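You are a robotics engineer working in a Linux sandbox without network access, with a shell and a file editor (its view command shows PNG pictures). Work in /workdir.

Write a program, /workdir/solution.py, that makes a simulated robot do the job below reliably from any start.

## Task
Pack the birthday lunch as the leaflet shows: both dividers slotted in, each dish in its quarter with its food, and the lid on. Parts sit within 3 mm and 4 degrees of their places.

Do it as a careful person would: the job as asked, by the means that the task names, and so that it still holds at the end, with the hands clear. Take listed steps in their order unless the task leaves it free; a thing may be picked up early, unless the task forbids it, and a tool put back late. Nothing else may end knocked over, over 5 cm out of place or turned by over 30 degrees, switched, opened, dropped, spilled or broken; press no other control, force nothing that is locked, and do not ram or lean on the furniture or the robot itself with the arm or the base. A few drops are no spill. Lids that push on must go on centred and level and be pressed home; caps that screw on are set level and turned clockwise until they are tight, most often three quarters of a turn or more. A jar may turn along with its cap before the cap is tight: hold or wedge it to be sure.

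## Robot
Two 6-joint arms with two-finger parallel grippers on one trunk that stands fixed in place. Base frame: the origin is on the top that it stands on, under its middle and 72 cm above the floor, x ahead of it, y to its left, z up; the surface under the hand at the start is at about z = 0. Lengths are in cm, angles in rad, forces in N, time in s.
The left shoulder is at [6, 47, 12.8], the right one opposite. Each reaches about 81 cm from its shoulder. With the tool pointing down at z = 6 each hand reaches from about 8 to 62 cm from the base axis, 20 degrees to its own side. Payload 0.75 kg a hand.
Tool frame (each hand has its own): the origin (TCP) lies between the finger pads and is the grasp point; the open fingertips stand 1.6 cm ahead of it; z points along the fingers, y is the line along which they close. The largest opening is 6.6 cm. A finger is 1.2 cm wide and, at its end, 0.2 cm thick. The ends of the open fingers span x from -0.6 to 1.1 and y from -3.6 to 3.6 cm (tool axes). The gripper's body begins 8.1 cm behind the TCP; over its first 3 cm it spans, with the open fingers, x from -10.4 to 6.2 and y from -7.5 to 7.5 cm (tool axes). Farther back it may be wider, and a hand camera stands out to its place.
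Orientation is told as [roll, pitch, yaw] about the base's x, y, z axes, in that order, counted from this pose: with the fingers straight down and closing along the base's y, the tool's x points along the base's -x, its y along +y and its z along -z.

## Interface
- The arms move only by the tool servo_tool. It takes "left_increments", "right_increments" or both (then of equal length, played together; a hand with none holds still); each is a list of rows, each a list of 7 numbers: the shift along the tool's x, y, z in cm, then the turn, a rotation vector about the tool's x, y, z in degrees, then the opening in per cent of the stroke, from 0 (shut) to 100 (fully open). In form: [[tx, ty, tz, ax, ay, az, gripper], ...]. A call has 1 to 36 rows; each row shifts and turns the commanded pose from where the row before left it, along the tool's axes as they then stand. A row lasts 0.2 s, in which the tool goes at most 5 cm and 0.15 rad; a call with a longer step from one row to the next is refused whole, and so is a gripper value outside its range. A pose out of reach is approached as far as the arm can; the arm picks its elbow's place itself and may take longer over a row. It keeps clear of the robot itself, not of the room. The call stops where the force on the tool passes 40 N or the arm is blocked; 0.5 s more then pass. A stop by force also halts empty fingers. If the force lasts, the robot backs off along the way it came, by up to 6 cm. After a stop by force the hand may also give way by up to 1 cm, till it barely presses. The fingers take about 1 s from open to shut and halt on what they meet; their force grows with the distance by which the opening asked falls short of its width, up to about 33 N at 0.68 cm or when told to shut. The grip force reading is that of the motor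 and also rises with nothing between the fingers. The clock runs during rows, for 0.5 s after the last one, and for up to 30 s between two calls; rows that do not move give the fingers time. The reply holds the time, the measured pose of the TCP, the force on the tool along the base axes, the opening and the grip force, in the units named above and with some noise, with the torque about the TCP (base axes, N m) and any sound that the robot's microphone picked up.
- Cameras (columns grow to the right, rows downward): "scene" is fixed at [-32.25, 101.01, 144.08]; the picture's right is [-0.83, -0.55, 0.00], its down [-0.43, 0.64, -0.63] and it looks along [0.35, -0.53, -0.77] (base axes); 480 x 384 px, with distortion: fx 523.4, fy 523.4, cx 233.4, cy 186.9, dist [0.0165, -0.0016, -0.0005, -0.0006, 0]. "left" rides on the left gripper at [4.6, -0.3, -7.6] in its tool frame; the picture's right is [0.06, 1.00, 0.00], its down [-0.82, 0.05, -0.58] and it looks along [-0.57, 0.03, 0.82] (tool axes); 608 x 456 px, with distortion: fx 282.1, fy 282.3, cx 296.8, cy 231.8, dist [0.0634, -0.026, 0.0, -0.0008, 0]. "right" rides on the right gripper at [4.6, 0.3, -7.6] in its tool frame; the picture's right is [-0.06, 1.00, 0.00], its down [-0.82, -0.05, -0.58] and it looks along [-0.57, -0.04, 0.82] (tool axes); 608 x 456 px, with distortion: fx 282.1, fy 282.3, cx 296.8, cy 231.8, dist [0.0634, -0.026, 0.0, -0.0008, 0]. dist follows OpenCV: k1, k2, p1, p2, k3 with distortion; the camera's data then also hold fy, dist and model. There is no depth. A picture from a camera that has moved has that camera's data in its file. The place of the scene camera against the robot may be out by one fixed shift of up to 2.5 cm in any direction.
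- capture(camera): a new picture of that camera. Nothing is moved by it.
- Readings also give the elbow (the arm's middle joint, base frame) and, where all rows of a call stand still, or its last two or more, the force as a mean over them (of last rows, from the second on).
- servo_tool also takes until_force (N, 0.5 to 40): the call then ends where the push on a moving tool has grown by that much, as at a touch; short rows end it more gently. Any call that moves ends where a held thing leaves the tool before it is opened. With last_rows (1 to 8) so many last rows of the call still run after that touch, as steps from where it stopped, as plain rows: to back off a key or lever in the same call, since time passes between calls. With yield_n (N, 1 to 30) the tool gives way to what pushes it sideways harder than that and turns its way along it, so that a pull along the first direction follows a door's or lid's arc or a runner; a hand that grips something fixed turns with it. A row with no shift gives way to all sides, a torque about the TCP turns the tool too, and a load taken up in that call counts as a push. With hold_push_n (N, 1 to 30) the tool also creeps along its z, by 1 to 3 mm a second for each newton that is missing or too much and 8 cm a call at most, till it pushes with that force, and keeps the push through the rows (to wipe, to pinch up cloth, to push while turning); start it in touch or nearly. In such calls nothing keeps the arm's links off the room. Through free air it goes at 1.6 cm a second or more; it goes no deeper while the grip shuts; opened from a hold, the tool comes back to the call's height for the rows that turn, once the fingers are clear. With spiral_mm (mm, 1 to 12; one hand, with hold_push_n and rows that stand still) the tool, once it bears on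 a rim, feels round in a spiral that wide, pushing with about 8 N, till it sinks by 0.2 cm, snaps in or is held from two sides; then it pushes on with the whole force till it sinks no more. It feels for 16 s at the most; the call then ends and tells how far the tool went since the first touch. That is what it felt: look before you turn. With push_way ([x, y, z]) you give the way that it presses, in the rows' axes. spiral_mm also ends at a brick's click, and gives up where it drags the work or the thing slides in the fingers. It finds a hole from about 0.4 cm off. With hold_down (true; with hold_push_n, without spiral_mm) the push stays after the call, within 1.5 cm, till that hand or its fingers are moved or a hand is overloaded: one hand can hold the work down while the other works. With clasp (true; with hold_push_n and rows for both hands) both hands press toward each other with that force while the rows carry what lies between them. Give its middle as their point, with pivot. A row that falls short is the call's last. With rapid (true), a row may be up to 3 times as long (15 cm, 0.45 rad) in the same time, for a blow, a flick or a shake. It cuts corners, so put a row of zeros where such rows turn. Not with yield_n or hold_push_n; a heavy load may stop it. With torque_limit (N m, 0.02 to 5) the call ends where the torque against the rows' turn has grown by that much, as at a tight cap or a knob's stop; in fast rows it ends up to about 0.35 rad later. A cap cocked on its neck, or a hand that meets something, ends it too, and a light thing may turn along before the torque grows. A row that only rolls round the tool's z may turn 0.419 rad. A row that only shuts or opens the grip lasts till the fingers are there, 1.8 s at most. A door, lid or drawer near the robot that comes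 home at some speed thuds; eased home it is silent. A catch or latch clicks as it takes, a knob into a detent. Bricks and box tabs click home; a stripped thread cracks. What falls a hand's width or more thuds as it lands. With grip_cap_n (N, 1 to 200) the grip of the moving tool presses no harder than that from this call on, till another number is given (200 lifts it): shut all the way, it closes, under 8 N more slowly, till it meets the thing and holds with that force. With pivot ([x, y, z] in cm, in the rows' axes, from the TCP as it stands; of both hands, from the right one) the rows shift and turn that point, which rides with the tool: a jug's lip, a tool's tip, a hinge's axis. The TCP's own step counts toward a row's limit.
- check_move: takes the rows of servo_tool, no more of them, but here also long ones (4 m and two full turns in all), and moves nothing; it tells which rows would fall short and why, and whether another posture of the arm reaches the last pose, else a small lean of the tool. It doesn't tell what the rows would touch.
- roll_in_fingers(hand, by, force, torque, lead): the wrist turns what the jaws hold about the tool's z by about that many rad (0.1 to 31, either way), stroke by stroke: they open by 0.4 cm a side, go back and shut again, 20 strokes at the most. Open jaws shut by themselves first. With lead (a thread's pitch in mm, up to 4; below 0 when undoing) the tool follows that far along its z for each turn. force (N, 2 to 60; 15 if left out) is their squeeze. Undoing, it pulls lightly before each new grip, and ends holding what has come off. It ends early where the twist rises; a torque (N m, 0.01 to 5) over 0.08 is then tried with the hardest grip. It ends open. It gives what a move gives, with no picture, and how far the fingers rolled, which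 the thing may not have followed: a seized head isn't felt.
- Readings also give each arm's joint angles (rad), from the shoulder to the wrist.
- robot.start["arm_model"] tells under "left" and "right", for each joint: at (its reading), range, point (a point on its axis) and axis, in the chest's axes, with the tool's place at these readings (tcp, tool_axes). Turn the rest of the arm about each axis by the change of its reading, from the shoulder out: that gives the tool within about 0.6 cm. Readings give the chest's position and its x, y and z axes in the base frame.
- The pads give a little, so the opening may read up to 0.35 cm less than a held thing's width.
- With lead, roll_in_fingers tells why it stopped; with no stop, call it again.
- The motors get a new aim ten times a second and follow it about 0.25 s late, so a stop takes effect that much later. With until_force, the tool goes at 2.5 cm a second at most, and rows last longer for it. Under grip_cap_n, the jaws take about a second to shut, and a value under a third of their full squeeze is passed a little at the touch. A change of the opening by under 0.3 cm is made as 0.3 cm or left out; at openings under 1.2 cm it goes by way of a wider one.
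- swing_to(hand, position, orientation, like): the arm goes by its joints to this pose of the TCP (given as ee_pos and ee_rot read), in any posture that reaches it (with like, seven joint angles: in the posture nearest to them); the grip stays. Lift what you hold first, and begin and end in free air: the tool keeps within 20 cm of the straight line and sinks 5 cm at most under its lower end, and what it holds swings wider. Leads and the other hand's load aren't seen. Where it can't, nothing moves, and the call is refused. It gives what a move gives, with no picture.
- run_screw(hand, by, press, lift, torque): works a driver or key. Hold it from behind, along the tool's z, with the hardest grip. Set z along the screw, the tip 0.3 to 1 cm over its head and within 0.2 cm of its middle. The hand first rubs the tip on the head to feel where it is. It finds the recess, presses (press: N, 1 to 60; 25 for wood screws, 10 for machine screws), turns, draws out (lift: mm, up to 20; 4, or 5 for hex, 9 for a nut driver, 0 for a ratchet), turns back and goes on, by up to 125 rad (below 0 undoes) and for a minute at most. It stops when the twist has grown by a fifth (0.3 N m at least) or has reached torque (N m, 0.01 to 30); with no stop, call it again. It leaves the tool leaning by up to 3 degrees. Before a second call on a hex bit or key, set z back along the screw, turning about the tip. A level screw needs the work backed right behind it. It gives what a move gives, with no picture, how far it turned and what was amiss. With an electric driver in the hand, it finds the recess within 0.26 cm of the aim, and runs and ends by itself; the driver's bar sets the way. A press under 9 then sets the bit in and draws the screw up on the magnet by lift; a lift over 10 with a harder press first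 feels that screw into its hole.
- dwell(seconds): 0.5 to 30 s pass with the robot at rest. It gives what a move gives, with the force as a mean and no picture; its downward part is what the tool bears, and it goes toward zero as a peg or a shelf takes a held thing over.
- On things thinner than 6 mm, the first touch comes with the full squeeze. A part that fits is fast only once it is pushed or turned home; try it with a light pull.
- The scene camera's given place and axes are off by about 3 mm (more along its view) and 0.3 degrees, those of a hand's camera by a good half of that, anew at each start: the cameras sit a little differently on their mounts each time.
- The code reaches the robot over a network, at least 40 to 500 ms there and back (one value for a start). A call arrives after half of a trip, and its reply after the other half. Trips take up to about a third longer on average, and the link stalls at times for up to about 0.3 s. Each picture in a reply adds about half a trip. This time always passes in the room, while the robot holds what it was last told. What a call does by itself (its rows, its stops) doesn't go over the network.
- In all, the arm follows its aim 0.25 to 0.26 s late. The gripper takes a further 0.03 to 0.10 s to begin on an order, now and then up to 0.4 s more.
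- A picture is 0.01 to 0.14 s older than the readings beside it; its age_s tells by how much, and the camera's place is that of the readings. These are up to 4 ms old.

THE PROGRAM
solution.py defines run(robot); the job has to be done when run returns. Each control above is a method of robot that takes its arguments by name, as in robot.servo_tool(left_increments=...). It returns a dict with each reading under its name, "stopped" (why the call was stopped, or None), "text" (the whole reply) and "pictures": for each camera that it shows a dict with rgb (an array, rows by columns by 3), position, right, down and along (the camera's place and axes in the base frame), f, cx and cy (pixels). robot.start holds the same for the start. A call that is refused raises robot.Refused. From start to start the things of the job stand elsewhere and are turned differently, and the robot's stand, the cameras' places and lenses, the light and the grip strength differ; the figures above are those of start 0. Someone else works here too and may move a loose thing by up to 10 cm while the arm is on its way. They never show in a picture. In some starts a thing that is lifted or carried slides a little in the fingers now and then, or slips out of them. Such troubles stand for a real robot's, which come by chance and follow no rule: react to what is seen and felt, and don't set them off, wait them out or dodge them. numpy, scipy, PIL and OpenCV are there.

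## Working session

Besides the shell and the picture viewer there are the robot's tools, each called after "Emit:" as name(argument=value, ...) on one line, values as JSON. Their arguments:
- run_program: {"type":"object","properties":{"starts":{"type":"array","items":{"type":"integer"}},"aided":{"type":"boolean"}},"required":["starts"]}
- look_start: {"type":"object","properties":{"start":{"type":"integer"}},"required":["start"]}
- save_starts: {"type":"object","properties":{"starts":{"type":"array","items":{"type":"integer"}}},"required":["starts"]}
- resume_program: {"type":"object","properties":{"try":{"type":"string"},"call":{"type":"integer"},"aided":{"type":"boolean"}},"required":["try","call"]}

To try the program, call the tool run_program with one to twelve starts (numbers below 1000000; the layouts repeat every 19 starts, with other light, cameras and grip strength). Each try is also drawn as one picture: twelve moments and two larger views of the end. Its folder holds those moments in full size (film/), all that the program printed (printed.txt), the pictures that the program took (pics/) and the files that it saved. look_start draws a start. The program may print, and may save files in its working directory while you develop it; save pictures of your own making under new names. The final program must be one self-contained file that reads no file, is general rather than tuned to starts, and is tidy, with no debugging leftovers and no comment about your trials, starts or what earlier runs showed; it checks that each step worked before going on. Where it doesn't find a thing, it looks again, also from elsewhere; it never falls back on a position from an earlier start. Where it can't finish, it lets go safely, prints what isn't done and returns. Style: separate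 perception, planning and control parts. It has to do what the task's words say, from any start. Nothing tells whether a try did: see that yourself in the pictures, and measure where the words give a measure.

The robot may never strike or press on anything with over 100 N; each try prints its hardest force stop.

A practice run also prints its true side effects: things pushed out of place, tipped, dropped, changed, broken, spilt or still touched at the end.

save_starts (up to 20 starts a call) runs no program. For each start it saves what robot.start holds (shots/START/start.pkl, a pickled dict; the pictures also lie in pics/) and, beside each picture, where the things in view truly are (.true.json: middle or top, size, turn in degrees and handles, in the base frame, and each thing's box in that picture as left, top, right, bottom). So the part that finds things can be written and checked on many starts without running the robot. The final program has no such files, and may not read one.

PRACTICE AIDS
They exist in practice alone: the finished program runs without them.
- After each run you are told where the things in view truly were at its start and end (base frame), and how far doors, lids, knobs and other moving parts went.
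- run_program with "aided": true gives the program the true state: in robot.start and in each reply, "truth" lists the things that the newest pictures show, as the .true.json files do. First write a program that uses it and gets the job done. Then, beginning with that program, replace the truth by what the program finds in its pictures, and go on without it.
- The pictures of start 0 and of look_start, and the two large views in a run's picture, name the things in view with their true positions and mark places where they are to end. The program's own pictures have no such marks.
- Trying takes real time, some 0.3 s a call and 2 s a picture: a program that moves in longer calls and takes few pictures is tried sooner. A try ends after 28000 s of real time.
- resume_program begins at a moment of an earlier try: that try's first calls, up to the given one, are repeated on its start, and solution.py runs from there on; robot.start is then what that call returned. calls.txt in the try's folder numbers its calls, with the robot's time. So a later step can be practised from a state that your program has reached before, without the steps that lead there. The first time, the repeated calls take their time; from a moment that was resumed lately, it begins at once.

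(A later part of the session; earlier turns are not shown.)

```bash
cd /workdir && ls && wc -l src/* && cat src/a_head.py src/b_job.py
```

```text
build.sh
crops.py
dev.py
dev_common.py
devlib.py
dz.py
e1.py
e2.py
e3.py
e4.py
e5.py
e6.py
ed.py
errm.py
fingfit.py
fitshape.py
fric.py
full.py
held.py
ih.py
kin_dev.py
leaf.py
lev.py
mont.py
moves.py
ov.py
pics
pnp.py
py
rect.py
rl.py
runs
shapes0.py
shots
sm.py
solution.py
sr.py
src
start0
t_cal.py
t_cross.py
t_in.py
t_marks.py
t_plan.py
t_spot.py
tmp
tri.py
x1.py
x2.py
x3.py
x4.py
  107 src/a_head.py
  269 src/b_job.py
  192 src/c_view.py
  127 src/d_calib.py
  153 src/e_fit.py
  259 src/e_world.py
  115 src/f_kin.py
  201 src/f_plan.py
  200 src/g_arm.py
  418 src/h_pack.py
 2041 total
"""Packs the birthday lunch as its leaflet shows.

The parts of this file, in order: geometry, the job, perception, planning, control.
Lengths are in cm and angles in rad; a pose is a 4 x 4 matrix in the base frame.
"""
import itertools
from contextlib import suppress
from dataclasses import dataclass, field, replace
from functools import cache, partial

import cv2
import numpy as np
from scipy.linalg import block_diag
from scipy.ndimage import gaussian_filter1d, map_coordinates, maximum_filter1d, uniform_filter1d
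from scipy.spatial.transform import Rotation

DEG = np.pi / 180
UP = np.array([0.0, 0.0, 1.0])


class Trouble(Exception):
    """A step did not go as planned."""


# =====================================================================================
# Geometry
# =====================================================================================

def turn(vector):
    """Rotation matrix of a rotation vector."""
    return cv2.Rodrigues(np.asarray(vector, float))[0]


def turn_vector(matrix):
    return Rotation.from_matrix(matrix).as_rotvec()


def pose(position=(0, 0, 0), rotation=None):
    out = np.eye(4)
    out[:3, 3] = position
    if rotation is not None:
        out[:3, :3] = rotation
    return out


def flat_pose(x, y, z, yaw=0.0):
    return pose((x, y, z), turn(yaw * UP))


def inverse(a):
    return pose(-a[:3, :3].T @ a[:3, 3], a[:3, :3].T)


def apply(a, points):
    return np.asarray(points) @ a[:3, :3].T + a[:3, 3]


def shifted(a, shift):
    return pose(a[:3, 3] + shift, a[:3, :3])


def raised(a, height):
    return shifted(a, height * UP)


def nudged(a, step):
    """Pose a, shifted by step[:3] and turned about its own origin by step[3:]."""
    return pose(a[:3, 3] + step[:3], turn(step[3:]) @ a[:3, :3])


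def step_between(a, b):
    """The step that nudges pose a into pose b."""
    return np.r_[b[:3, 3] - a[:3, 3], turn_vector(b[:3, :3] @ a[:3, :3].T)]


def yaw_of(a):
    return np.arctan2(a[1, 0], a[0, 0])


def tilt_of(a):
    return np.arccos(np.clip(a[2, 2], -1, 1))


def wrap(angle, period=2 * np.pi):
    return (angle + period / 2) % period - period / 2


def length(vector):
    return np.linalg.norm(vector, axis=-1)


def unit(vector):
    return vector / np.maximum(length(vector), 1e-9)[..., None]


def heading(angle):
    return np.array([np.cos(angle), np.sin(angle), 0.0])


FINGERS_DOWN = np.diag([-1.0, 1.0, -1.0])


def hand_axes(yaw, pitch=0.0):
    """Tool axes: fingers down, pitched about the closing line, then yawed."""
    return turn(yaw * UP) @ turn((0, pitch, 0)) @ FINGERS_DOWN


# =====================================================================================
# The job: what the things look like, how they can be held, and where the leaflet puts them
# =====================================================================================

CASE_OUTER = (12.0, 9.8)
CASE_INNER = (11.42, 9.22)
CASE_HEIGHT = 5.5
CASE_FLOOR = 0.6
BOARD_HEIGHT = 0.8
LIGHT_SQUEEZE = 4.0
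FULL_SQUEEZE = 200.0

# Ranges of hue (degrees), saturation and brightness (against the picture's bright parts),
# and how softly the range of saturation ends.
PAINTS = {
    "red": ((-14, 17), (0.52, 2), (0.12, 9), 0.1),
    "pink": ((-45, 13), (0.11, 0.54), (0.3, 9), 0.1),
    "salmon": ((10, 28), (0.33, 2), (0.3, 9), 0.1),
    "orange": ((22, 38), (0.6, 2), (0.25, 9), 0.1),
    "yellow": ((36, 66), (0.48, 2), (0.3, 9), 0.1),
    "skin": ((55, 115), (0.14, 0.62), (0.12, 0.6), 0.1),
    "jade": ((97, 170), (0.1, 0.45), (0.2, 9), 0.1),
    "greenish": ((58, 200), (0.02, 0.6), (0.12, 9), 0.1),
    "blue": ((190, 260), (0.14, 2), (0.15, 9), 0.1),
    "white": ((-99, 399), (-1, 0.19), (0.45, 9), 0.22),
    "black": ((-99, 399), (-1, 2), (-1, 0.33), 0.1),
}
LIT = ("lit",)   # of any colour, but a narrow band that is lighter than what lies beside it


def loft(centres, levels, steps=24):
    """A convex body. At each level (z, radius) its outline keeps that radius round the centres."""
    ring = np.array([heading(angle)[:2] for angle in np.arange(steps) * 2 * np.pi / steps])
    points = []
    for z, radius in levels:
        cloud = (np.array(centres)[:, None] + radius * ring).reshape(-1, 2)
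        outline = cloud[cv2.convexHull(cloud.astype(np.float32), returnPoints=False)[:, 0]]
        points.append(np.c_[outline, np.full(len(outline), z)])
    return np.vstack(points)


def corners(x, y):
    return [(x, y), (-x, y), (-x, -y), (x, -y)]


def block(xs, half_width, zs):
    return np.array(list(itertools.product(xs, (-half_width, half_width), zs)), float)


@dataclass
class Patch:
    """A part of a thing that shows in some paints, as a union of convex pieces."""
    paints: tuple
    pieces: list
    on_top: bool = False


@dataclass
class Solid:
    """A prism with rounded corners that the hand must not touch; with a wall, it is hollow."""
    half: tuple
    top: float
    radius: float = 0.0
    wall: float = 0.0
    yaw: float = 0.0

    @property
    def box(self):
        return block((-self.half[0], self.half[0]), self.half[1], (0, self.top))

    @property
    def filled(self):
        return replace(self, wall=0.0)

    def distance(self, points):
        points = points @ turn(self.yaw * UP) if self.yaw else points
        x, y = (np.abs(points[..., k]) - self.half[k] + self.radius for k in (0, 1))
        aside = box_distance(x, y) - self.radius
        if self.wall:
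            aside = np.abs(aside + self.wall / 2) - self.wall / 2
        return box_distance(aside, np.abs(points[..., 2] - self.top / 2) - self.top / 2)


def box_distance(a, b):
    return np.hypot(np.maximum(a, 0), np.maximum(b, 0)) + np.minimum(np.maximum(a, b), 0)


@dataclass
class Grip:
    """Where the pads go (in the thing's frame), the heading of their closing line, and how far
    the hand leans along that line."""
    point: tuple
    closing: float
    width: float
    cost: float = 0.0
    lean: float = 0.0


@dataclass(eq=False)
class Kind:
    name: str
    patches: list
    solids: list
    grips: list
    period: float              # the turn after which its outline repeats; 0 for a round thing
    seat: str = "plain"        # how it goes in: plain, slot or plug
    squeeze: float = FULL_SQUEEZE
    marks: np.ndarray = None   # points on the lines of its top, which tell its front from its back
    mark_shade: float = 0.0    # +1 for light lines, -1 for dark ones
    in_case: "Kind" = None     # how it looks in the red case, if that differs

    @property
    def height(self):
        return max(solid.top for solid in self.solids)

    @property
    def middle(self):
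        return np.array([0, 0, self.height / 2])

    @property
    def radius(self):
        return max(length(np.subtract(solid.half, solid.radius)) + solid.radius for solid in self.solids)

    @property
    def is_food(self):
        return self.squeeze < FULL_SQUEEZE

    @property
    def hangs_by_wall(self):
        """Whether it is held by one sloping wall, so that it hangs askew."""
        return bool(self.grips[0].lean)

    @property
    def box(self):
        return self.solids[0].box

    @property
    def repeat(self):
        """The turn after which it looks the same."""
        return self.period if self.marks is None else 2 * np.pi

    @property
    def like_turns(self):
        return np.arange(0, 2 * np.pi - 0.01, self.repeat or 15 * DEG)

    def heading_at(self, place):
        """Which way a long thing runs; None for the others."""
        return yaw_of(place) if self.radius > 5 else None


def food_grips(faces, heights):
    """Grips across some pairs of faces (heading, width); the first of the heights is the best."""
    return [Grip((0, 0, z), closing * DEG, width, 0.5 * rank)
            for closing, width in faces for rank, z in enumerate(heights)]


def divider(name, half, bridge, offsets):
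    pieces = [block((side * 0.4, side * half), 0.245, (0, 3.97)) for side in (1, -1)]
    pieces.append(block((-half, half), 0.245, bridge))
    grips = [Grip((side * x, 0, z), 90 * DEG, 0.5, 0.3 * x + 2 * (z - 1.5)) for x in offsets for side in (1, -1) for z in (1.5, 2.5)]
    top = Patch(LIT, [block((side * 0.48, side * half), 0.235, (4.0,)) for side in (1, -1)])
    kind = Kind(name, [Patch(("red",), pieces)], [Solid((half, 0.25), 4.0)], grips, np.pi, "slot")
    return replace(kind, in_case=replace(kind, patches=[top]))


def oblong_dish(name, paint, paint_in_case):
    rim = loft(corners(4.01, 2.13), [(2.0, 0.78)])
    solids = [Solid((4.8, 2.9), 2.0, 0.6, 0.3), Solid((4.8, 2.9), 0.4, 0.6)]
    grips = [Grip((0, side * 2.75, 1.7), 90 * DEG, 0.3, 0.0, -side * 4 * DEG) for side in (1, -1)]
    kind = Kind(name, [Patch((paint,), [rim])], solids, grips, np.pi)
    return replace(kind, in_case=replace(kind, patches=[Patch((paint_in_case,), [rim])]))


def round_dish(name, paint):
    rim = loft([(0, 0)], [(2.8, 2.985)], 48)
    solids = [Solid((2.95, 2.95), 2.8, 2.95, 0.3), Solid((2.6, 2.6), 0.4, 2.6)]
    grips = [Grip((0, 0, 2.2), closing * DEG, 5.75) for closing in range(0, 180, 15)]
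    return Kind(name, [Patch((paint,), [rim])], solids, grips, 0.0)


def salmon():
    centres = [(2.71, 0.74), (-2.22, 1.02), (-2.71, -0.74), (2.22, -1.02)]
    body = loft(centres, [(0, 0.2), (0.1, 0.44), (0.34, 0.54), (1.81, 0.54), (1.94, 0.48), (2, 0.35)])
    chevron = np.vstack([np.linspace((0, 1.05, 2), (0.42, 0, 2), 6), np.linspace((0.42, 0, 2), (0.22, -1.05, 2), 6)])
    marks = np.vstack([chevron + (0.69 * k - 2.7, 0, 0) for k in range(8)])
    return Kind("salmon", [Patch(("salmon",), [body])], [Solid((3.2, 1.42), 2.0, 0.5, yaw=-3.2 * DEG)],
                food_grips([(86.8, 2.85)], (1.3, 1.55)), np.pi, "plain", LIGHT_SQUEEZE, marks, 1.0)


def omelette():
    body = loft(corners(0.41, 0.91), [(0, 0.76), (0.28, 1.0), (2.26, 1.0), (2.4, 0.93)])
    spiral = np.array([(1.2 - 0.00158 * angle) * heading(angle * DEG) * (1, 1.36, 0) + 2.4 * UP
                       for angle in range(0, 560, 8)])
    return Kind("omelette", [Patch(("yellow",), [body])], [Solid((1.41, 1.91), 2.4, 0.9)],
                food_grips([(0, 2.82), (90, 3.82)], (1.5, 1.9)), np.pi, "plain", LIGHT_SQUEEZE, spiral, -1.0)


def pumpkin():
    centres = corners(0.675, 0.675)
    skin = np.vstack([loft(centres, [(2.2, 0.84), (2.72, 0.77)]), loft([(0, 0)], [(2.9, 0.6)], 8)])
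    body = np.vstack([loft(centres, [(0, 0.46), (0.5, 0.84)]), skin])
    patches = [Patch(("orange", "skin"), [body]), Patch(("skin",), [skin])]
    return Kind("pumpkin", patches, [Solid((1.51, 1.51), 2.9, 0.8)],
                food_grips([(0, 3.02), (90, 3.02)], (1.7, 2.1)), np.pi / 2, "plain", LIGHT_SQUEEZE)


def rice():
    lobes = [[0.97 * heading(k * 72 * DEG)[:2]] for k in range(5)]
    top = [loft(lobe, [(3.2, 1.0)]) for lobe in lobes] + [loft([(0, 0)], [(3.2, 1.0)], 8)]
    body = [loft(lobe, [(0, 0.7), (0.34, 1.03), (3.07, 1.03), (3.22, 0.93)]) for lobe in lobes]
    plum = loft([(0, 0)], [(3.2, 0.55), (3.38, 0.45), (3.5, 0.2)], 12)
    patches = [Patch(("white",), top, True), Patch(("red",), [plum], True),
               Patch((), body + [loft([(0, 0)], [(0, 1.0), (3.2, 1.0)], 8)])]
    return Kind("rice", patches, [Solid((1.95, 1.95), 3.2, 1.95)],
                food_grips([(18 + 36 * k, 3.7) for k in range(5)], (2.4, 2.7)), 72 * DEG, "plain", LIGHT_SQUEEZE)


def lid():
    plate = block((-11.96, 11.96), 9.77, (0.62, 1.2))
    with_case = block((-11.96, 11.96), 9.77, (0.6 - CASE_HEIGHT, 1.2))
    handle = Patch(("red",), [loft(corners(3.77, 0.59), [(1.3, 0.2), (2.8, 0.2), (3.0, 0.03)], 12)])
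    solids = [Solid(CASE_OUTER, 1.2), Solid((4.0, 0.8), 3.0)]
    kind = Kind("lid", [Patch(("black",), [plate]), handle], solids, [Grip((0, 0, 2.05), 90 * DEG, 1.6)], np.pi, "plug")
    return replace(kind, in_case=replace(kind, patches=[Patch(("black",), [with_case]), handle]))


CASE = Kind("case", [Patch(("red",), [block((-CASE_INNER[0], CASE_INNER[0]), CASE_INNER[1], (CASE_HEIGHT,))])],
            [Solid(CASE_OUTER, CASE_HEIGHT, 0, 0.58), Solid(CASE_OUTER, CASE_FLOOR)], [], np.pi)


@dataclass(eq=False)
class Thing:
    kind: Kind
    goal: np.ndarray            # its pose in the case's frame, by the leaflet
    dish: "Thing" = None        # what it stands on
    place: np.ndarray = None    # where it was last seen
    trust: float = 0.0          # how well that was borne out, 0 to 1
    packed: np.ndarray = None   # its pose in the case's frame, once it is in
    origin: np.ndarray = None   # where it lay before it was brought to the case
    last: np.ndarray = None     # where it was before it was lost from sight
    carries: int = 0            # how often it has been carried to its goal
    tries: int = 0              # how often the work on it has gone wrong
    not_at: list = field(default_factory=list)   # points where a closer look did not find it

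    @property
    def name(self):
        return self.kind.name


def leaflet_steps():
    """The things in the leaflet's order. The case's x runs to the reader's right, its y away."""
    def in_quarter(kind, right, back):
        return Thing(kind, flat_pose(5.82 * right, 4.72 * back, CASE_FLOOR))

    def on(dish, kind, x=0.0):
        return Thing(kind, shifted(dish.goal, (x, 0, dish.kind.solids[1].top)), dish)

    long = Thing(divider("long divider", 11.33, (0, 2.0), (1.5,)), flat_pose(0, 0, CASE_FLOOR))
    short = Thing(divider("short divider", 9.12, (2.05, 3.97), (2.2, 3.2)), flat_pose(0, 0, CASE_FLOOR, 90 * DEG))
    pink = in_quarter(round_dish("pink dish", "pink"), -1, -1)
    white = in_quarter(round_dish("white dish", "white"), 1, 1)
    green = in_quarter(oblong_dish("green dish", "jade", "greenish"), 1, -1)
    blue = in_quarter(oblong_dish("blue dish", "blue", "blue"), -1, 1)
    slice_kind = omelette()
    return [long, short, pink, white, green, blue,
            on(green, slice_kind, 2.0), on(green, slice_kind, -2.0), on(blue, salmon()),
            on(pink, rice()), on(white, pumpkin()), Thing(lid(), flat_pose(0, 0, CASE_HEIGHT - 0.6))]
```

```bash
cd /workdir && cat src/e_fit.py src/e_world.py
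```

```text
def silhouette(view, place, pieces, spacing=3.0):
    """Points on the outline of some convex pieces, spacing px apart, with their pixels and normals."""
    def flat(points):
        return (points[:, :2] - view.eye[:2]) / np.maximum(view.eye[2] - points[:, 2:], 0.1)

    loops, found = [], []
    for piece in pieces:
        points = apply(place, piece)
        order = cv2.convexHull(flat(points).astype(np.float32), returnPoints=False)[:, 0]
        loops.append(points[np.r_[order, order[0]]])
    for loop in loops:
        marks = np.r_[0, np.cumsum(length(np.diff(flat(loop), axis=0)))]
        count = int(np.clip(marks[-1] * view.focal[0] / spacing, 8, 500))
        along = np.interp((np.arange(count) + 0.5) / count * marks[-1], marks, np.arange(len(marks)))
        index = np.minimum(along.astype(int), len(loop) - 2)
        tangents = np.diff(loop, axis=0)[index]
        points = loop[index] + (along - index)[:, None] * tangents
        free = np.ones(count, bool)
        for other in (flat(other) for other in loops if other is not loop):
            inward = unit(np.diff(other, axis=0))[:, ::-1] * (-1, 1)
            free &= (flat(points) @ inward.T - (other[:-1] * inward).sum(1)).min(1) < 1e-3
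        found.append(np.hstack([points, unit(tangents), points - loop[:-1].mean(0)])[free])
    points, tangents, outward = np.hsplit(np.vstack(found), 3)
    return points, *image_normals(view, points, tangents, outward)


def patch_edges(view, place, patch, reach, blocked):
    """Searches for a patch's outline. For each of its points in view: the point, its normal, how
    far off the edge was found, how far that is trusted, and the paint just inside and outside.
    Last, for all its points, whether they are in view."""
    points, pixels, normals = silhouette(view, place, patch.pieces)
    seen = view.sees(pixels + 3 * normals) & view.sees(pixels - 3 * normals)
    if patch.on_top:
        seen &= unit(view.eye - points) @ place[:3, 2] > 0.3
    if blocked and seen.any():
        seen[seen] = ~blocked(points[seen], view.eye)
    points, pixels, normals = points[seen], pixels[seen], normals[seen]
    offsets, lines = search_lines(pixels, normals, reach)
    strength = length(slope(view.sample(view.rgb, lines)))
    paint = view.sample(view.paint(patch.paints), lines)
    inside, outside = (uniform_filter1d(paint, 5, axis=1, mode="nearest")[:, np.clip(
        np.arange(len(offsets)) + shift, 0, len(offsets) - 1)] for shift in (-5, 5))
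    contrast = np.maximum(inside - outside, 0) + (0.12 if reach < 4 else 0)
    merit = contrast * np.sqrt(strength) * (strength > 2.5) / (1 + (offsets / (reach + 1)) ** 2)
    offset, merit = best_peaks(offsets, strength, merit, view.sees(lines))
    middle = len(offsets) // 2
    return points, normals, offset, np.clip(merit - 0.15, 0, 1), inside[:, middle], outside[:, middle], seen


@dataclass
class Sighting:
    place: np.ndarray
    score: float      # 0 to 1: how well edges and paints bear the place out
    seen: float       # the share of the outline that was in view


def evenly(normals):
    """Weights by which each side of an outline counts about the same, be it long or short."""
    facing = (normals @ normals.T > 0.87).sum(1)
    return 16 / (facing + 6)


# Further unknowns of a fit: how far two pictures disagree (x, y), and how much blur widens an outline (px).
NUISANCES = (0.04, 0.04, 0.4)


def fit(kind, views, guess, spread, reaches=(8, 5, 3, 2, 2), blocked=None, frame=None):
    """The pose near a guess that fits the pictures best. The spread tells how far the guess may be
    off: three shifts and three turns in a frame, by default the base's axes at the thing's middle."""
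    frame = pose(apply(guess, kind.middle)) if frame is None else frame
    axes = block_diag(frame[:3, :3], frame[:3, :3], np.eye(3))
    prior = axes @ np.diag(np.r_[spread, NUISANCES] ** -2) @ axes.T
    in_frame, state = inverse(frame) @ guess, np.zeros(9)
    sides = 2 * np.arange(len(views)) - len(views) + 1
    for reach in reaches:
        moved, found = nudged(frame, state[:6]), []
        for (view, side), patch in itertools.product(zip(views, sides), kind.patches):
            if patch.paints or reach < 4:
                place = shifted(moved @ in_frame, side * np.r_[state[6:8], 0])
                points, normals, *edges = patch_edges(view, place, patch, reach, blocked)
                rows = edge_jacobian(view, points, normals, moved[:3, 3])
                rows = np.c_[rows, side * rows[:, :2], np.ones(len(rows))]
                found.append((rows, evenly(normals), np.full(len(rows), bool(patch.paints)), *edges))
        jacobian, weights, painted, offset, trust, inside, outside, seen = map(np.concatenate, zip(*found))
        if np.count_nonzero(trust) < 12:
            return Sighting(guess, 0.0, seen.mean())
        change, offset, noise = np.zeros(9), offset - state[8], max(1.2, reach / 2.5)
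        for scale in np.geomspace(reach + 1, max(reach / 3, 1.2), 5):
            weighted = jacobian.T * trust * weights * robust(offset - jacobian @ change, scale) / noise ** 2
            change = np.linalg.solve(weighted @ jacobian + prior, weighted @ offset - prior @ state)
        state += change
    edges = np.average((trust > 0) * robust(offset - jacobian @ change, 2.0), weights=weights)
    paints = (inside - 0.5 * outside) @ (weights * painted) / max(weights @ painted, 1e-9)
    return Sighting(nudged(frame, state[:6]) @ in_frame, edges * np.sqrt(max(paints, 0)), seen.mean())


def facing_by_marks(kind, views, place):
    """Of a pose and the same turned end for end, the one at which the lines on the top show."""
    shades = [view.rgb[..., 1:].mean(2) for view in views]
    ridges = [cv2.GaussianBlur(shade, (0, 0), 0.8) - cv2.GaussianBlur(shade, (0, 0), 2.5) for shade in shades]

    def evidence(option):
        total = 0.0
        for view, ridge in zip(views, ridges):
            nearby = [view.project(apply(option, kind.marks + (x, y, 0)))
                      for x, y in itertools.product((-0.06, 0, 0.06), repeat=2)]
            total += max(np.mean(kind.mark_shade * np.clip(view.sample(ridge, pixels), -8, 8) * view.sees(pixels))
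                         for pixels in nearby)
        return total

    return max((place, place @ flat_pose(0, 0, 0, np.pi)), key=evidence)


CELL = 0.35


def spot(kind, view, level, count=3, ignore=None):
    """Likely upright poses of a kind of thing on the given level, by its paints: (score, pose)."""
    xs = np.arange(2.0, 58.0, CELL)
    ys = view.eye[1] + np.arange(-42.0, 42.0, CELL)
    grid = np.stack([*np.meshgrid(xs, ys), np.zeros((len(ys), len(xs)))], -1)
    yaws = np.arange(0, kind.period - 1e-6, 9 * DEG if kind.solids[0].half[0] > 6 else 18 * DEG) if kind.period else [0]
    patches = [patch for patch in kind.patches if patch.paints]
    scores = np.zeros((len(yaws), len(ys), len(xs)), np.float32)
    for patch in patches:
        heights = np.vstack(patch.pieces)[:, 2]
        points = grid + (level + 0.75 * heights.max() + 0.25 * heights.min()) * UP
        pixels = view.project(points)
        seen = view.sees(pixels) & ~(ignore(points) if ignore else np.False_)
        evidence = ((view.sample(view.paint(patch.paints), pixels) - 0.35) * seen).astype(np.float32)
        for k, yaw in enumerate(yaws):
            scores[k] += cv2.filter2D(evidence, -1, stencil(patch, yaw), borderType=cv2.BORDER_CONSTANT) / len(patches)
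    best, found = scores.max(0), []
    for _ in range(count):
        row, column = np.unravel_index(best.argmax(), best.shape)
        place = flat_pose(xs[column], ys[row], level, yaws[scores[:, row, column].argmax()])
        found.append((float(best[row, column]), place))
        best[length(grid[..., :2] - place[:2, 3]) < 2.4] = -1
    return found


def stencil(patch, yaw):
    """Weights that add up the evidence on a patch's plan, less that on a band round it."""
    half = int(length(np.vstack(patch.pieces)[:, :2]).max() / CELL) + 5
    plan = np.zeros((2 * half + 1, 2 * half + 1), np.uint8)
    for piece in patch.pieces:
        cells = apply(flat_pose(0, 0, 0, yaw), piece)[:, :2] / CELL + half
        cv2.fillConvexPoly(plan, cv2.convexHull(np.round(16 * cells).astype(np.int32)), 1, shift=4)
    distance = cv2.distanceTransform(1 - plan, cv2.DIST_L2, 3)
    band = (distance > 1) & (distance < 4.5)
    return (plan / plan.sum() - band / band.sum()).astype(np.float32)


LYING_LEVEL = 0.6
BARE_STRIP = 15.8   # up to this far ahead, the table is the robot's own
FOUND = 0.5
SURE = 0.78
RESTINGS = [turn((np.pi / 2, 0, 0)), turn((0, np.pi / 2, 0)), turn((np.pi, 0, 0))]


def levelled(kind, place):
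    """The pose without its tilt, with the thing's middle kept."""
    return pose(apply(place, kind.middle), turn(yaw_of(place) * UP)) @ pose(-kind.middle)


def other_attitudes(kind, upright):
    """Poses of a thing that leans or lies on another face, about where an upright one would be."""
    middle = apply(upright, kind.middle)
    for angle in np.arange(0, 360, 45) * DEG:
        yield pose(middle + 0.3 * UP, turn(24 * DEG * heading(angle)) @ upright[:3, :3]) @ pose(-kind.middle)
    for resting, angle in itertools.product(RESTINGS, np.arange(0, 360, 30) * DEG):
        rise = np.ptp(kind.box @ resting[2]) / 2 - kind.middle[2]
        yield pose(middle + rise * UP, turn(angle * UP) @ upright[:3, :3] @ resting) @ pose(-kind.middle)


class World:
    """Where the case and the things are, as far as the pictures have shown."""

    def __init__(self, calibration):
        self.calibration, self.things, self.case_known = calibration, leaflet_steps(), False
        self.stands = []
        self.fixtures = [(Solid((4.5, 4.5), 70, 4.5), pose()), (Solid((6, 6), 6, 6), pose())]
        for arm in calibration.kinematics.values():
            self.fixtures.append((Solid((10.5, 10.5), 22, 10.5), pose(arm.shoulder * (1, 1, 0))))

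    # ---- what is known

    @property
    def case(self):
        return self.calibration.case

    def place(self, thing):
        return thing.place if thing.packed is None else self.case @ thing.packed

    def in_case(self, point, margin=0.0):
        return bool(np.all(np.abs(apply(inverse(self.case), point)[:2]) - margin < CASE_INNER))

    def note(self, thing, place, trust):
        thing.place, thing.trust, thing.packed = place, trust, None
        if place is not None:
            thing.last = place
            thing.packed = inverse(self.case) @ place if self.in_case(apply(place, thing.kind.middle)) else None

    def note_stands(self):
        """Takes the table round the loose things to be covered by the stand and the board that they came on."""
        for thing in self.things[:-1]:
            if thing.place is not None:
                half = (13, 3.5) if thing.kind.seat == "slot" else (7, 7) if thing.kind.is_food else (12, 12)
                self.stands.append((Solid(half, 9, half[1]), flat_pose(*thing.place[:2, 3], -1, yaw_of(thing.place))))

    def is_bare(self, points):
        """Whether the table itself lies under all these points."""
        outside = points[points[:, 0] > BARE_STRIP]
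        return all(np.all(solid.distance(apply(inverse(place), outside)) > 0) for solid, place in self.stands)

    def goal(self, thing):
        """A thing's goal in the case's frame. Food goes halfway with a dish that is a little off."""
        if thing.dish is None or thing.dish.packed is None:
            return thing.goal
        return shifted(thing.goal, (thing.dish.packed - thing.dish.goal)[:3, 3] * (0.5, 0.5, 0))

    def miss(self, thing):
        """How far a thing is from its goal: sideways, in height, in its turn and in its tilt."""
        if thing.packed is None:
            return np.full(4, np.inf)
        off = inverse(self.goal(thing)) @ thing.packed
        turned = abs(wrap(yaw_of(off), thing.kind.repeat)) if thing.kind.repeat else 0.0
        return np.array([length(off[:2, 3]), abs(off[2, 3]), turned, tilt_of(off)])

    def clearance(self, points, without=None):
        """How far each point is from all that is known, up to 3 cm."""
        solids = self.fixtures + [(solid, self.case) for solid in CASE.solids if self.case_known]
        solids += [(solid, self.place(thing)) for thing in self.things for solid in thing.kind.solids
                   if thing is not without and thing.place is not None]
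        flat = points.reshape(-1, 3)
        gaps, low, high = np.full(len(flat), 3.0), flat.min(0) - 3, flat.max(0) + 3
        for solid, place in solids:
            box = apply(place, solid.box)
            if np.all(box.max(0) > low) and np.all(box.min(0) < high):
                near = np.flatnonzero(flat[:, 2] < box[:, 2].max() + 3)
                gaps[near] = np.minimum(gaps[near], solid.distance(apply(inverse(place), flat[near])))
        return gaps.reshape(points.shape[:-1])

    def screen(self, thing):
        """A test for which points the other things hide from an eye."""
        def blocked(points, eye):
            rays = points[:, None] + unit(eye - points)[:, None] * np.arange(0.5, 7, 0.33)[:, None]
            return self.clearance(rays, thing).min(1) < 0.04
        return blocked

    # ---- the case

    def case_guesses(self, view):
        """Places of the case that a picture suggests, turned as the leaflet's reader sees it."""
        for _, guess in spot(CASE, view, 0.0, 2):
            sighting = fit(CASE, [view], guess, (2, 2, 0.6, 0.05, 0.05, 0.2), (20, 12, 7, 4, 3))
            yaw = wrap(yaw_of(sighting.place) + np.pi / 2, np.pi) - np.pi / 2
            yield Sighting(flat_pose(*sighting.place[:2, 3], 0, yaw), sighting.score, sighting.seen)

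    def find_case(self, views):
        """Takes the likeliest place of the case from some pictures. The leaflet leans behind it."""
        best = max((guess for view in views for guess in self.case_guesses(view)), key=lambda s: s.score * s.seen)
        self.calibration.loosen_case(3.0, 0.15, best.place)
        if not self.case_known:
            foot = pose((best.place[0, 3] + 18, best.place[1, 3] + 1, 0), turn((0, 28 * DEG, 0)))
            self.fixtures.append((Solid((10, 24), 32), foot @ pose((10, 0, 0))))
        self.case_known = True

    def register(self, view):
        """Ties the hand that took a picture to the case's rim in it. Tells whether that worked."""
        return self.calibration.register(view, (guess.place for guess in self.case_guesses(view)))

    # ---- the things

    def taken(self, thing, place):
        """The other thing that is known to be at this place, if there is one."""
        middle = apply(place, thing.kind.middle)
        for other in self.things:
            if other is not thing and other.place is not None and other.kind.is_food == thing.kind.is_food:
                same = other.kind is thing.kind or other.packed is None
                if same and other.kind.solids[0].filled.distance(apply(inverse(self.place(other)), middle)) < 0.6:
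                    return other
        return None

    def take_in(self, view, without=None):
        """Notes the loose things that a picture shows, and doubts those that it should show."""
        spread, reaches = (1, 1, 0.3, 0.03, 0.03, 0.3), (7, 4, 3, 2)
        loose = [thing for thing in self.things if thing.packed is None and thing is not without]
        for thing in loose:
            if thing.place is not None and view.sees(view.project(apply(thing.place, thing.kind.middle[None])))[0]:
                sighting = fit(thing.kind, [view], thing.place, spread, (12, *reaches), self.screen(thing))
                if sighting.seen > 0.7 and sighting.score > FOUND:
                    self.note(thing, sighting.place, sighting.score)
                elif sighting.seen > 0.7:
                    thing.trust *= 0.7
        for kind in dict.fromkeys(thing.kind for thing in loose):
            for likeness, guess in spot(kind, view, LYING_LEVEL):
                if likeness > 0.25 and not self.in_case(guess[:3, 3], 1.5):
                    sighting = fit(kind, [view], guess, spread, reaches)
                    weakest = min((thing for thing in loose if thing.kind is kind), key=lambda t: t.trust)
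                    self.offer(weakest, sighting.place, sighting.score * min(1, sighting.seen / 0.8))

    def offer(self, thing, place, trust):
        """Notes a thing at a place, unless it or another thing there is known better."""
        other = self.taken(thing, place)
        if self.in_case(place[:3, 3], 1.5):
            return
        if trust > max(FOUND, thing.trust + 0.05) and (other is None or other.kind is not thing.kind):
            if other is None or trust > other.trust + 0.05:
                self.claim(thing, place, trust)

    def claim(self, thing, place, trust):
        other = self.taken(thing, place)
        if other is not None and other.packed is None:
            self.note(other, None, 0.0)
        self.note(thing, place, trust)

    def locate(self, thing, views):
        """The best sighting of a thing in some pictures, however it lies."""
        kind, expected, blocked = thing.kind, self.place(thing), self.screen(thing)

        def merit(sighting):
            middle = apply(sighting.place, kind.middle)
            other = self.taken(thing, sighting.place)
            if other is not None and other.packed is not None or any(length(middle - p) < 2 for p in thing.not_at):
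                return 0.0
            if self.in_case(middle, 1.5) and (kind.seat == "slot" or not thing.carries):
                return 0.0
            moved = expected is None or length(middle - apply(expected, kind.middle)) > 2
            doubts = 0.04 * moved + 0.03 * tilt_of(sighting.place) + (0.35 * other.trust if other else 0)
            return sighting.score * min(1, sighting.seen / 0.5) - doubts

        def close_fit(seed):
            return fit(self.looks(kind, seed), views, seed, (1, 1, 0.5, 0.15, 0.15, 0.3), (14, 9, 6, 4, 3, 2, 2), blocked)

        spots = [place for likeness, place in spot(kind, views[0], LYING_LEVEL) if likeness > 0.12]
        known = (thing.last, thing.origin) if expected is None else (expected,)
        seeds = spots + [place for place in known if place is not None]
        best = max(map(close_fit, seeds), key=merit, default=Sighting(pose(), 0.0, 0.0))
        if merit(best) < SURE:
            rough = [fit(kind, views[:1], seed, (1, 1, 0.3, 0.15, 0.15, 0.3), (10, 6, 4, 3))
                     for place in spots[:2] for seed in other_attitudes(kind, place)]
            best = max([best] + [close_fit(s.place) for s in sorted(rough, key=merit)[-4:]], key=merit)
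        if merit(best) < FOUND - 0.05:
            return None
        if tilt_of(best.place) < 16 * DEG:
            best = self.at_rest(thing, views, best)
        if kind.marks is not None:
            best.place = facing_by_marks(kind, views, best.place)
        return best

    def at_rest(self, thing, views, sighting):
        """A sighting made upright and set on one of the known levels, if the pictures allow that."""
        upright = levelled(thing.kind, sighting.place)
        ray = views[0].eye - apply(upright, thing.kind.middle)

        def on_level(level, doubt):
            seed = shifted(upright, ray * (level - upright[2, 3]) / ray[2])
            return fit(self.looks(thing.kind, seed), views, seed, (0.5, 0.5, doubt, 0.003, 0.003, 0.1),
                       (10, 6, 3, 2, 2), self.screen(thing))

        levels = {CASE_FLOOR, thing.goal[2, 3]} if self.in_case(upright[:3, 3]) else {0, BOARD_HEIGHT}
        likeliest = 0 if self.is_bare(upright[None, :3, 3]) else BOARD_HEIGHT
        resting = max((on_level(level, 0.02) for level in levels),
                      key=lambda option: option.score - 0.15 * abs(option.place[2, 3] - likeliest) * (thing.packed is None))
        if resting.score > 0.8 * sighting.score and abs(resting.place[2, 3] - upright[2, 3]) < 1.2:
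            return resting
        return on_level(upright[2, 3], 0.3) if tilt_of(sighting.place) < 6 * DEG else sighting

    def locate_seated(self, thing, views):
        """The sighting of a divider that stands in the case or of the lid that lies on it."""
        place = self.place(thing)
        spread = (0.02, 0.8, 0.8, 0.003, 0.06, 0.06) if thing.kind.seat == "slot" else (1, 1, 0.8, 0.06, 0.06, 0.06)
        best = max((fit(self.looks(thing.kind, place), views, place @ pose((0, aside, 0)), spread, (9, 6, 4, 3, 2, 2), frame=place)
                    for aside in (0, 0.9, -0.9)), key=lambda sighting: sighting.score)
        return best if best.score > FOUND - 0.1 else None

    def looks(self, kind, place):
        return kind.in_case if kind.in_case and self.in_case(place[:3, 3]) else kind

    def confirm(self, thing, view, doubt):
        """Finds a thing anew near its place, just before it is taken. A divider's ends are out of sight then."""
        place = self.place(thing)
        spread = (0.01 if thing.kind.seat == "slot" else doubt, doubt, 0.03, 0.005, 0.005, doubt / 8)
        sighting = fit(self.looks(thing.kind, place), [view], place, spread, (14, 8, 5, 3, 2, 2), self.screen(thing),
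                       place @ pose(thing.kind.middle))
        if sighting.score < 0.5 * thing.trust:
            raise Trouble(f"the {thing.name} is no longer where it was")
        self.note(thing, sighting.place, thing.trust)
        return sighting


def seen_in_hand(kind, view, held):
    """A held thing's pose in the tool frame, from a picture and the pose that it is thought to
    have, and whether it has slid from there. A divider shows edge on, and the lid merges with the
    case: of these the picture tells no more than whether they have slid."""
    def attempt(seed, spread):
        return fit(kind, [view], view.tool @ seed, spread, (18, 10, 6, 4, 3, 2, 2), frame=view.tool @ pose(PAD))

    along = 0.03 if kind.seat == "slot" else 0.16
    aside, roll, spin = (0.06, 0.1, 0.03) if kind.hangs_by_wall else (0.04, 0.004, 0.012)
    firm = attempt(held, (along, aside, 0.05, roll, 0.006, spin))
    slid = max((attempt(pose(PAD + drop * UP, turn((0, swing * DEG, 0))) @ pose(-PAD) @ held,
                        (2 * along, aside, 0.4, roll, 0.05, spin))
                for drop in (0.3, 1.0, 1.7) for swing in (0, 6, -6)), key=lambda sighting: sighting.score)
    gone = length(apply(slid.place, kind.box) - apply(firm.place, kind.box)).max()
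    plainly = slid.score > max(firm.score + 0.25, FOUND) or slid.score > max(firm.score + 0.04, 0.85)
    if plainly and gone > (0.1 if kind.seat == "plain" else 0.5):
        return inverse(view.tool) @ slid.place, True
    return (inverse(view.tool) @ firm.place if kind.seat == "plain" and firm.score > 0.4 else held), False
```

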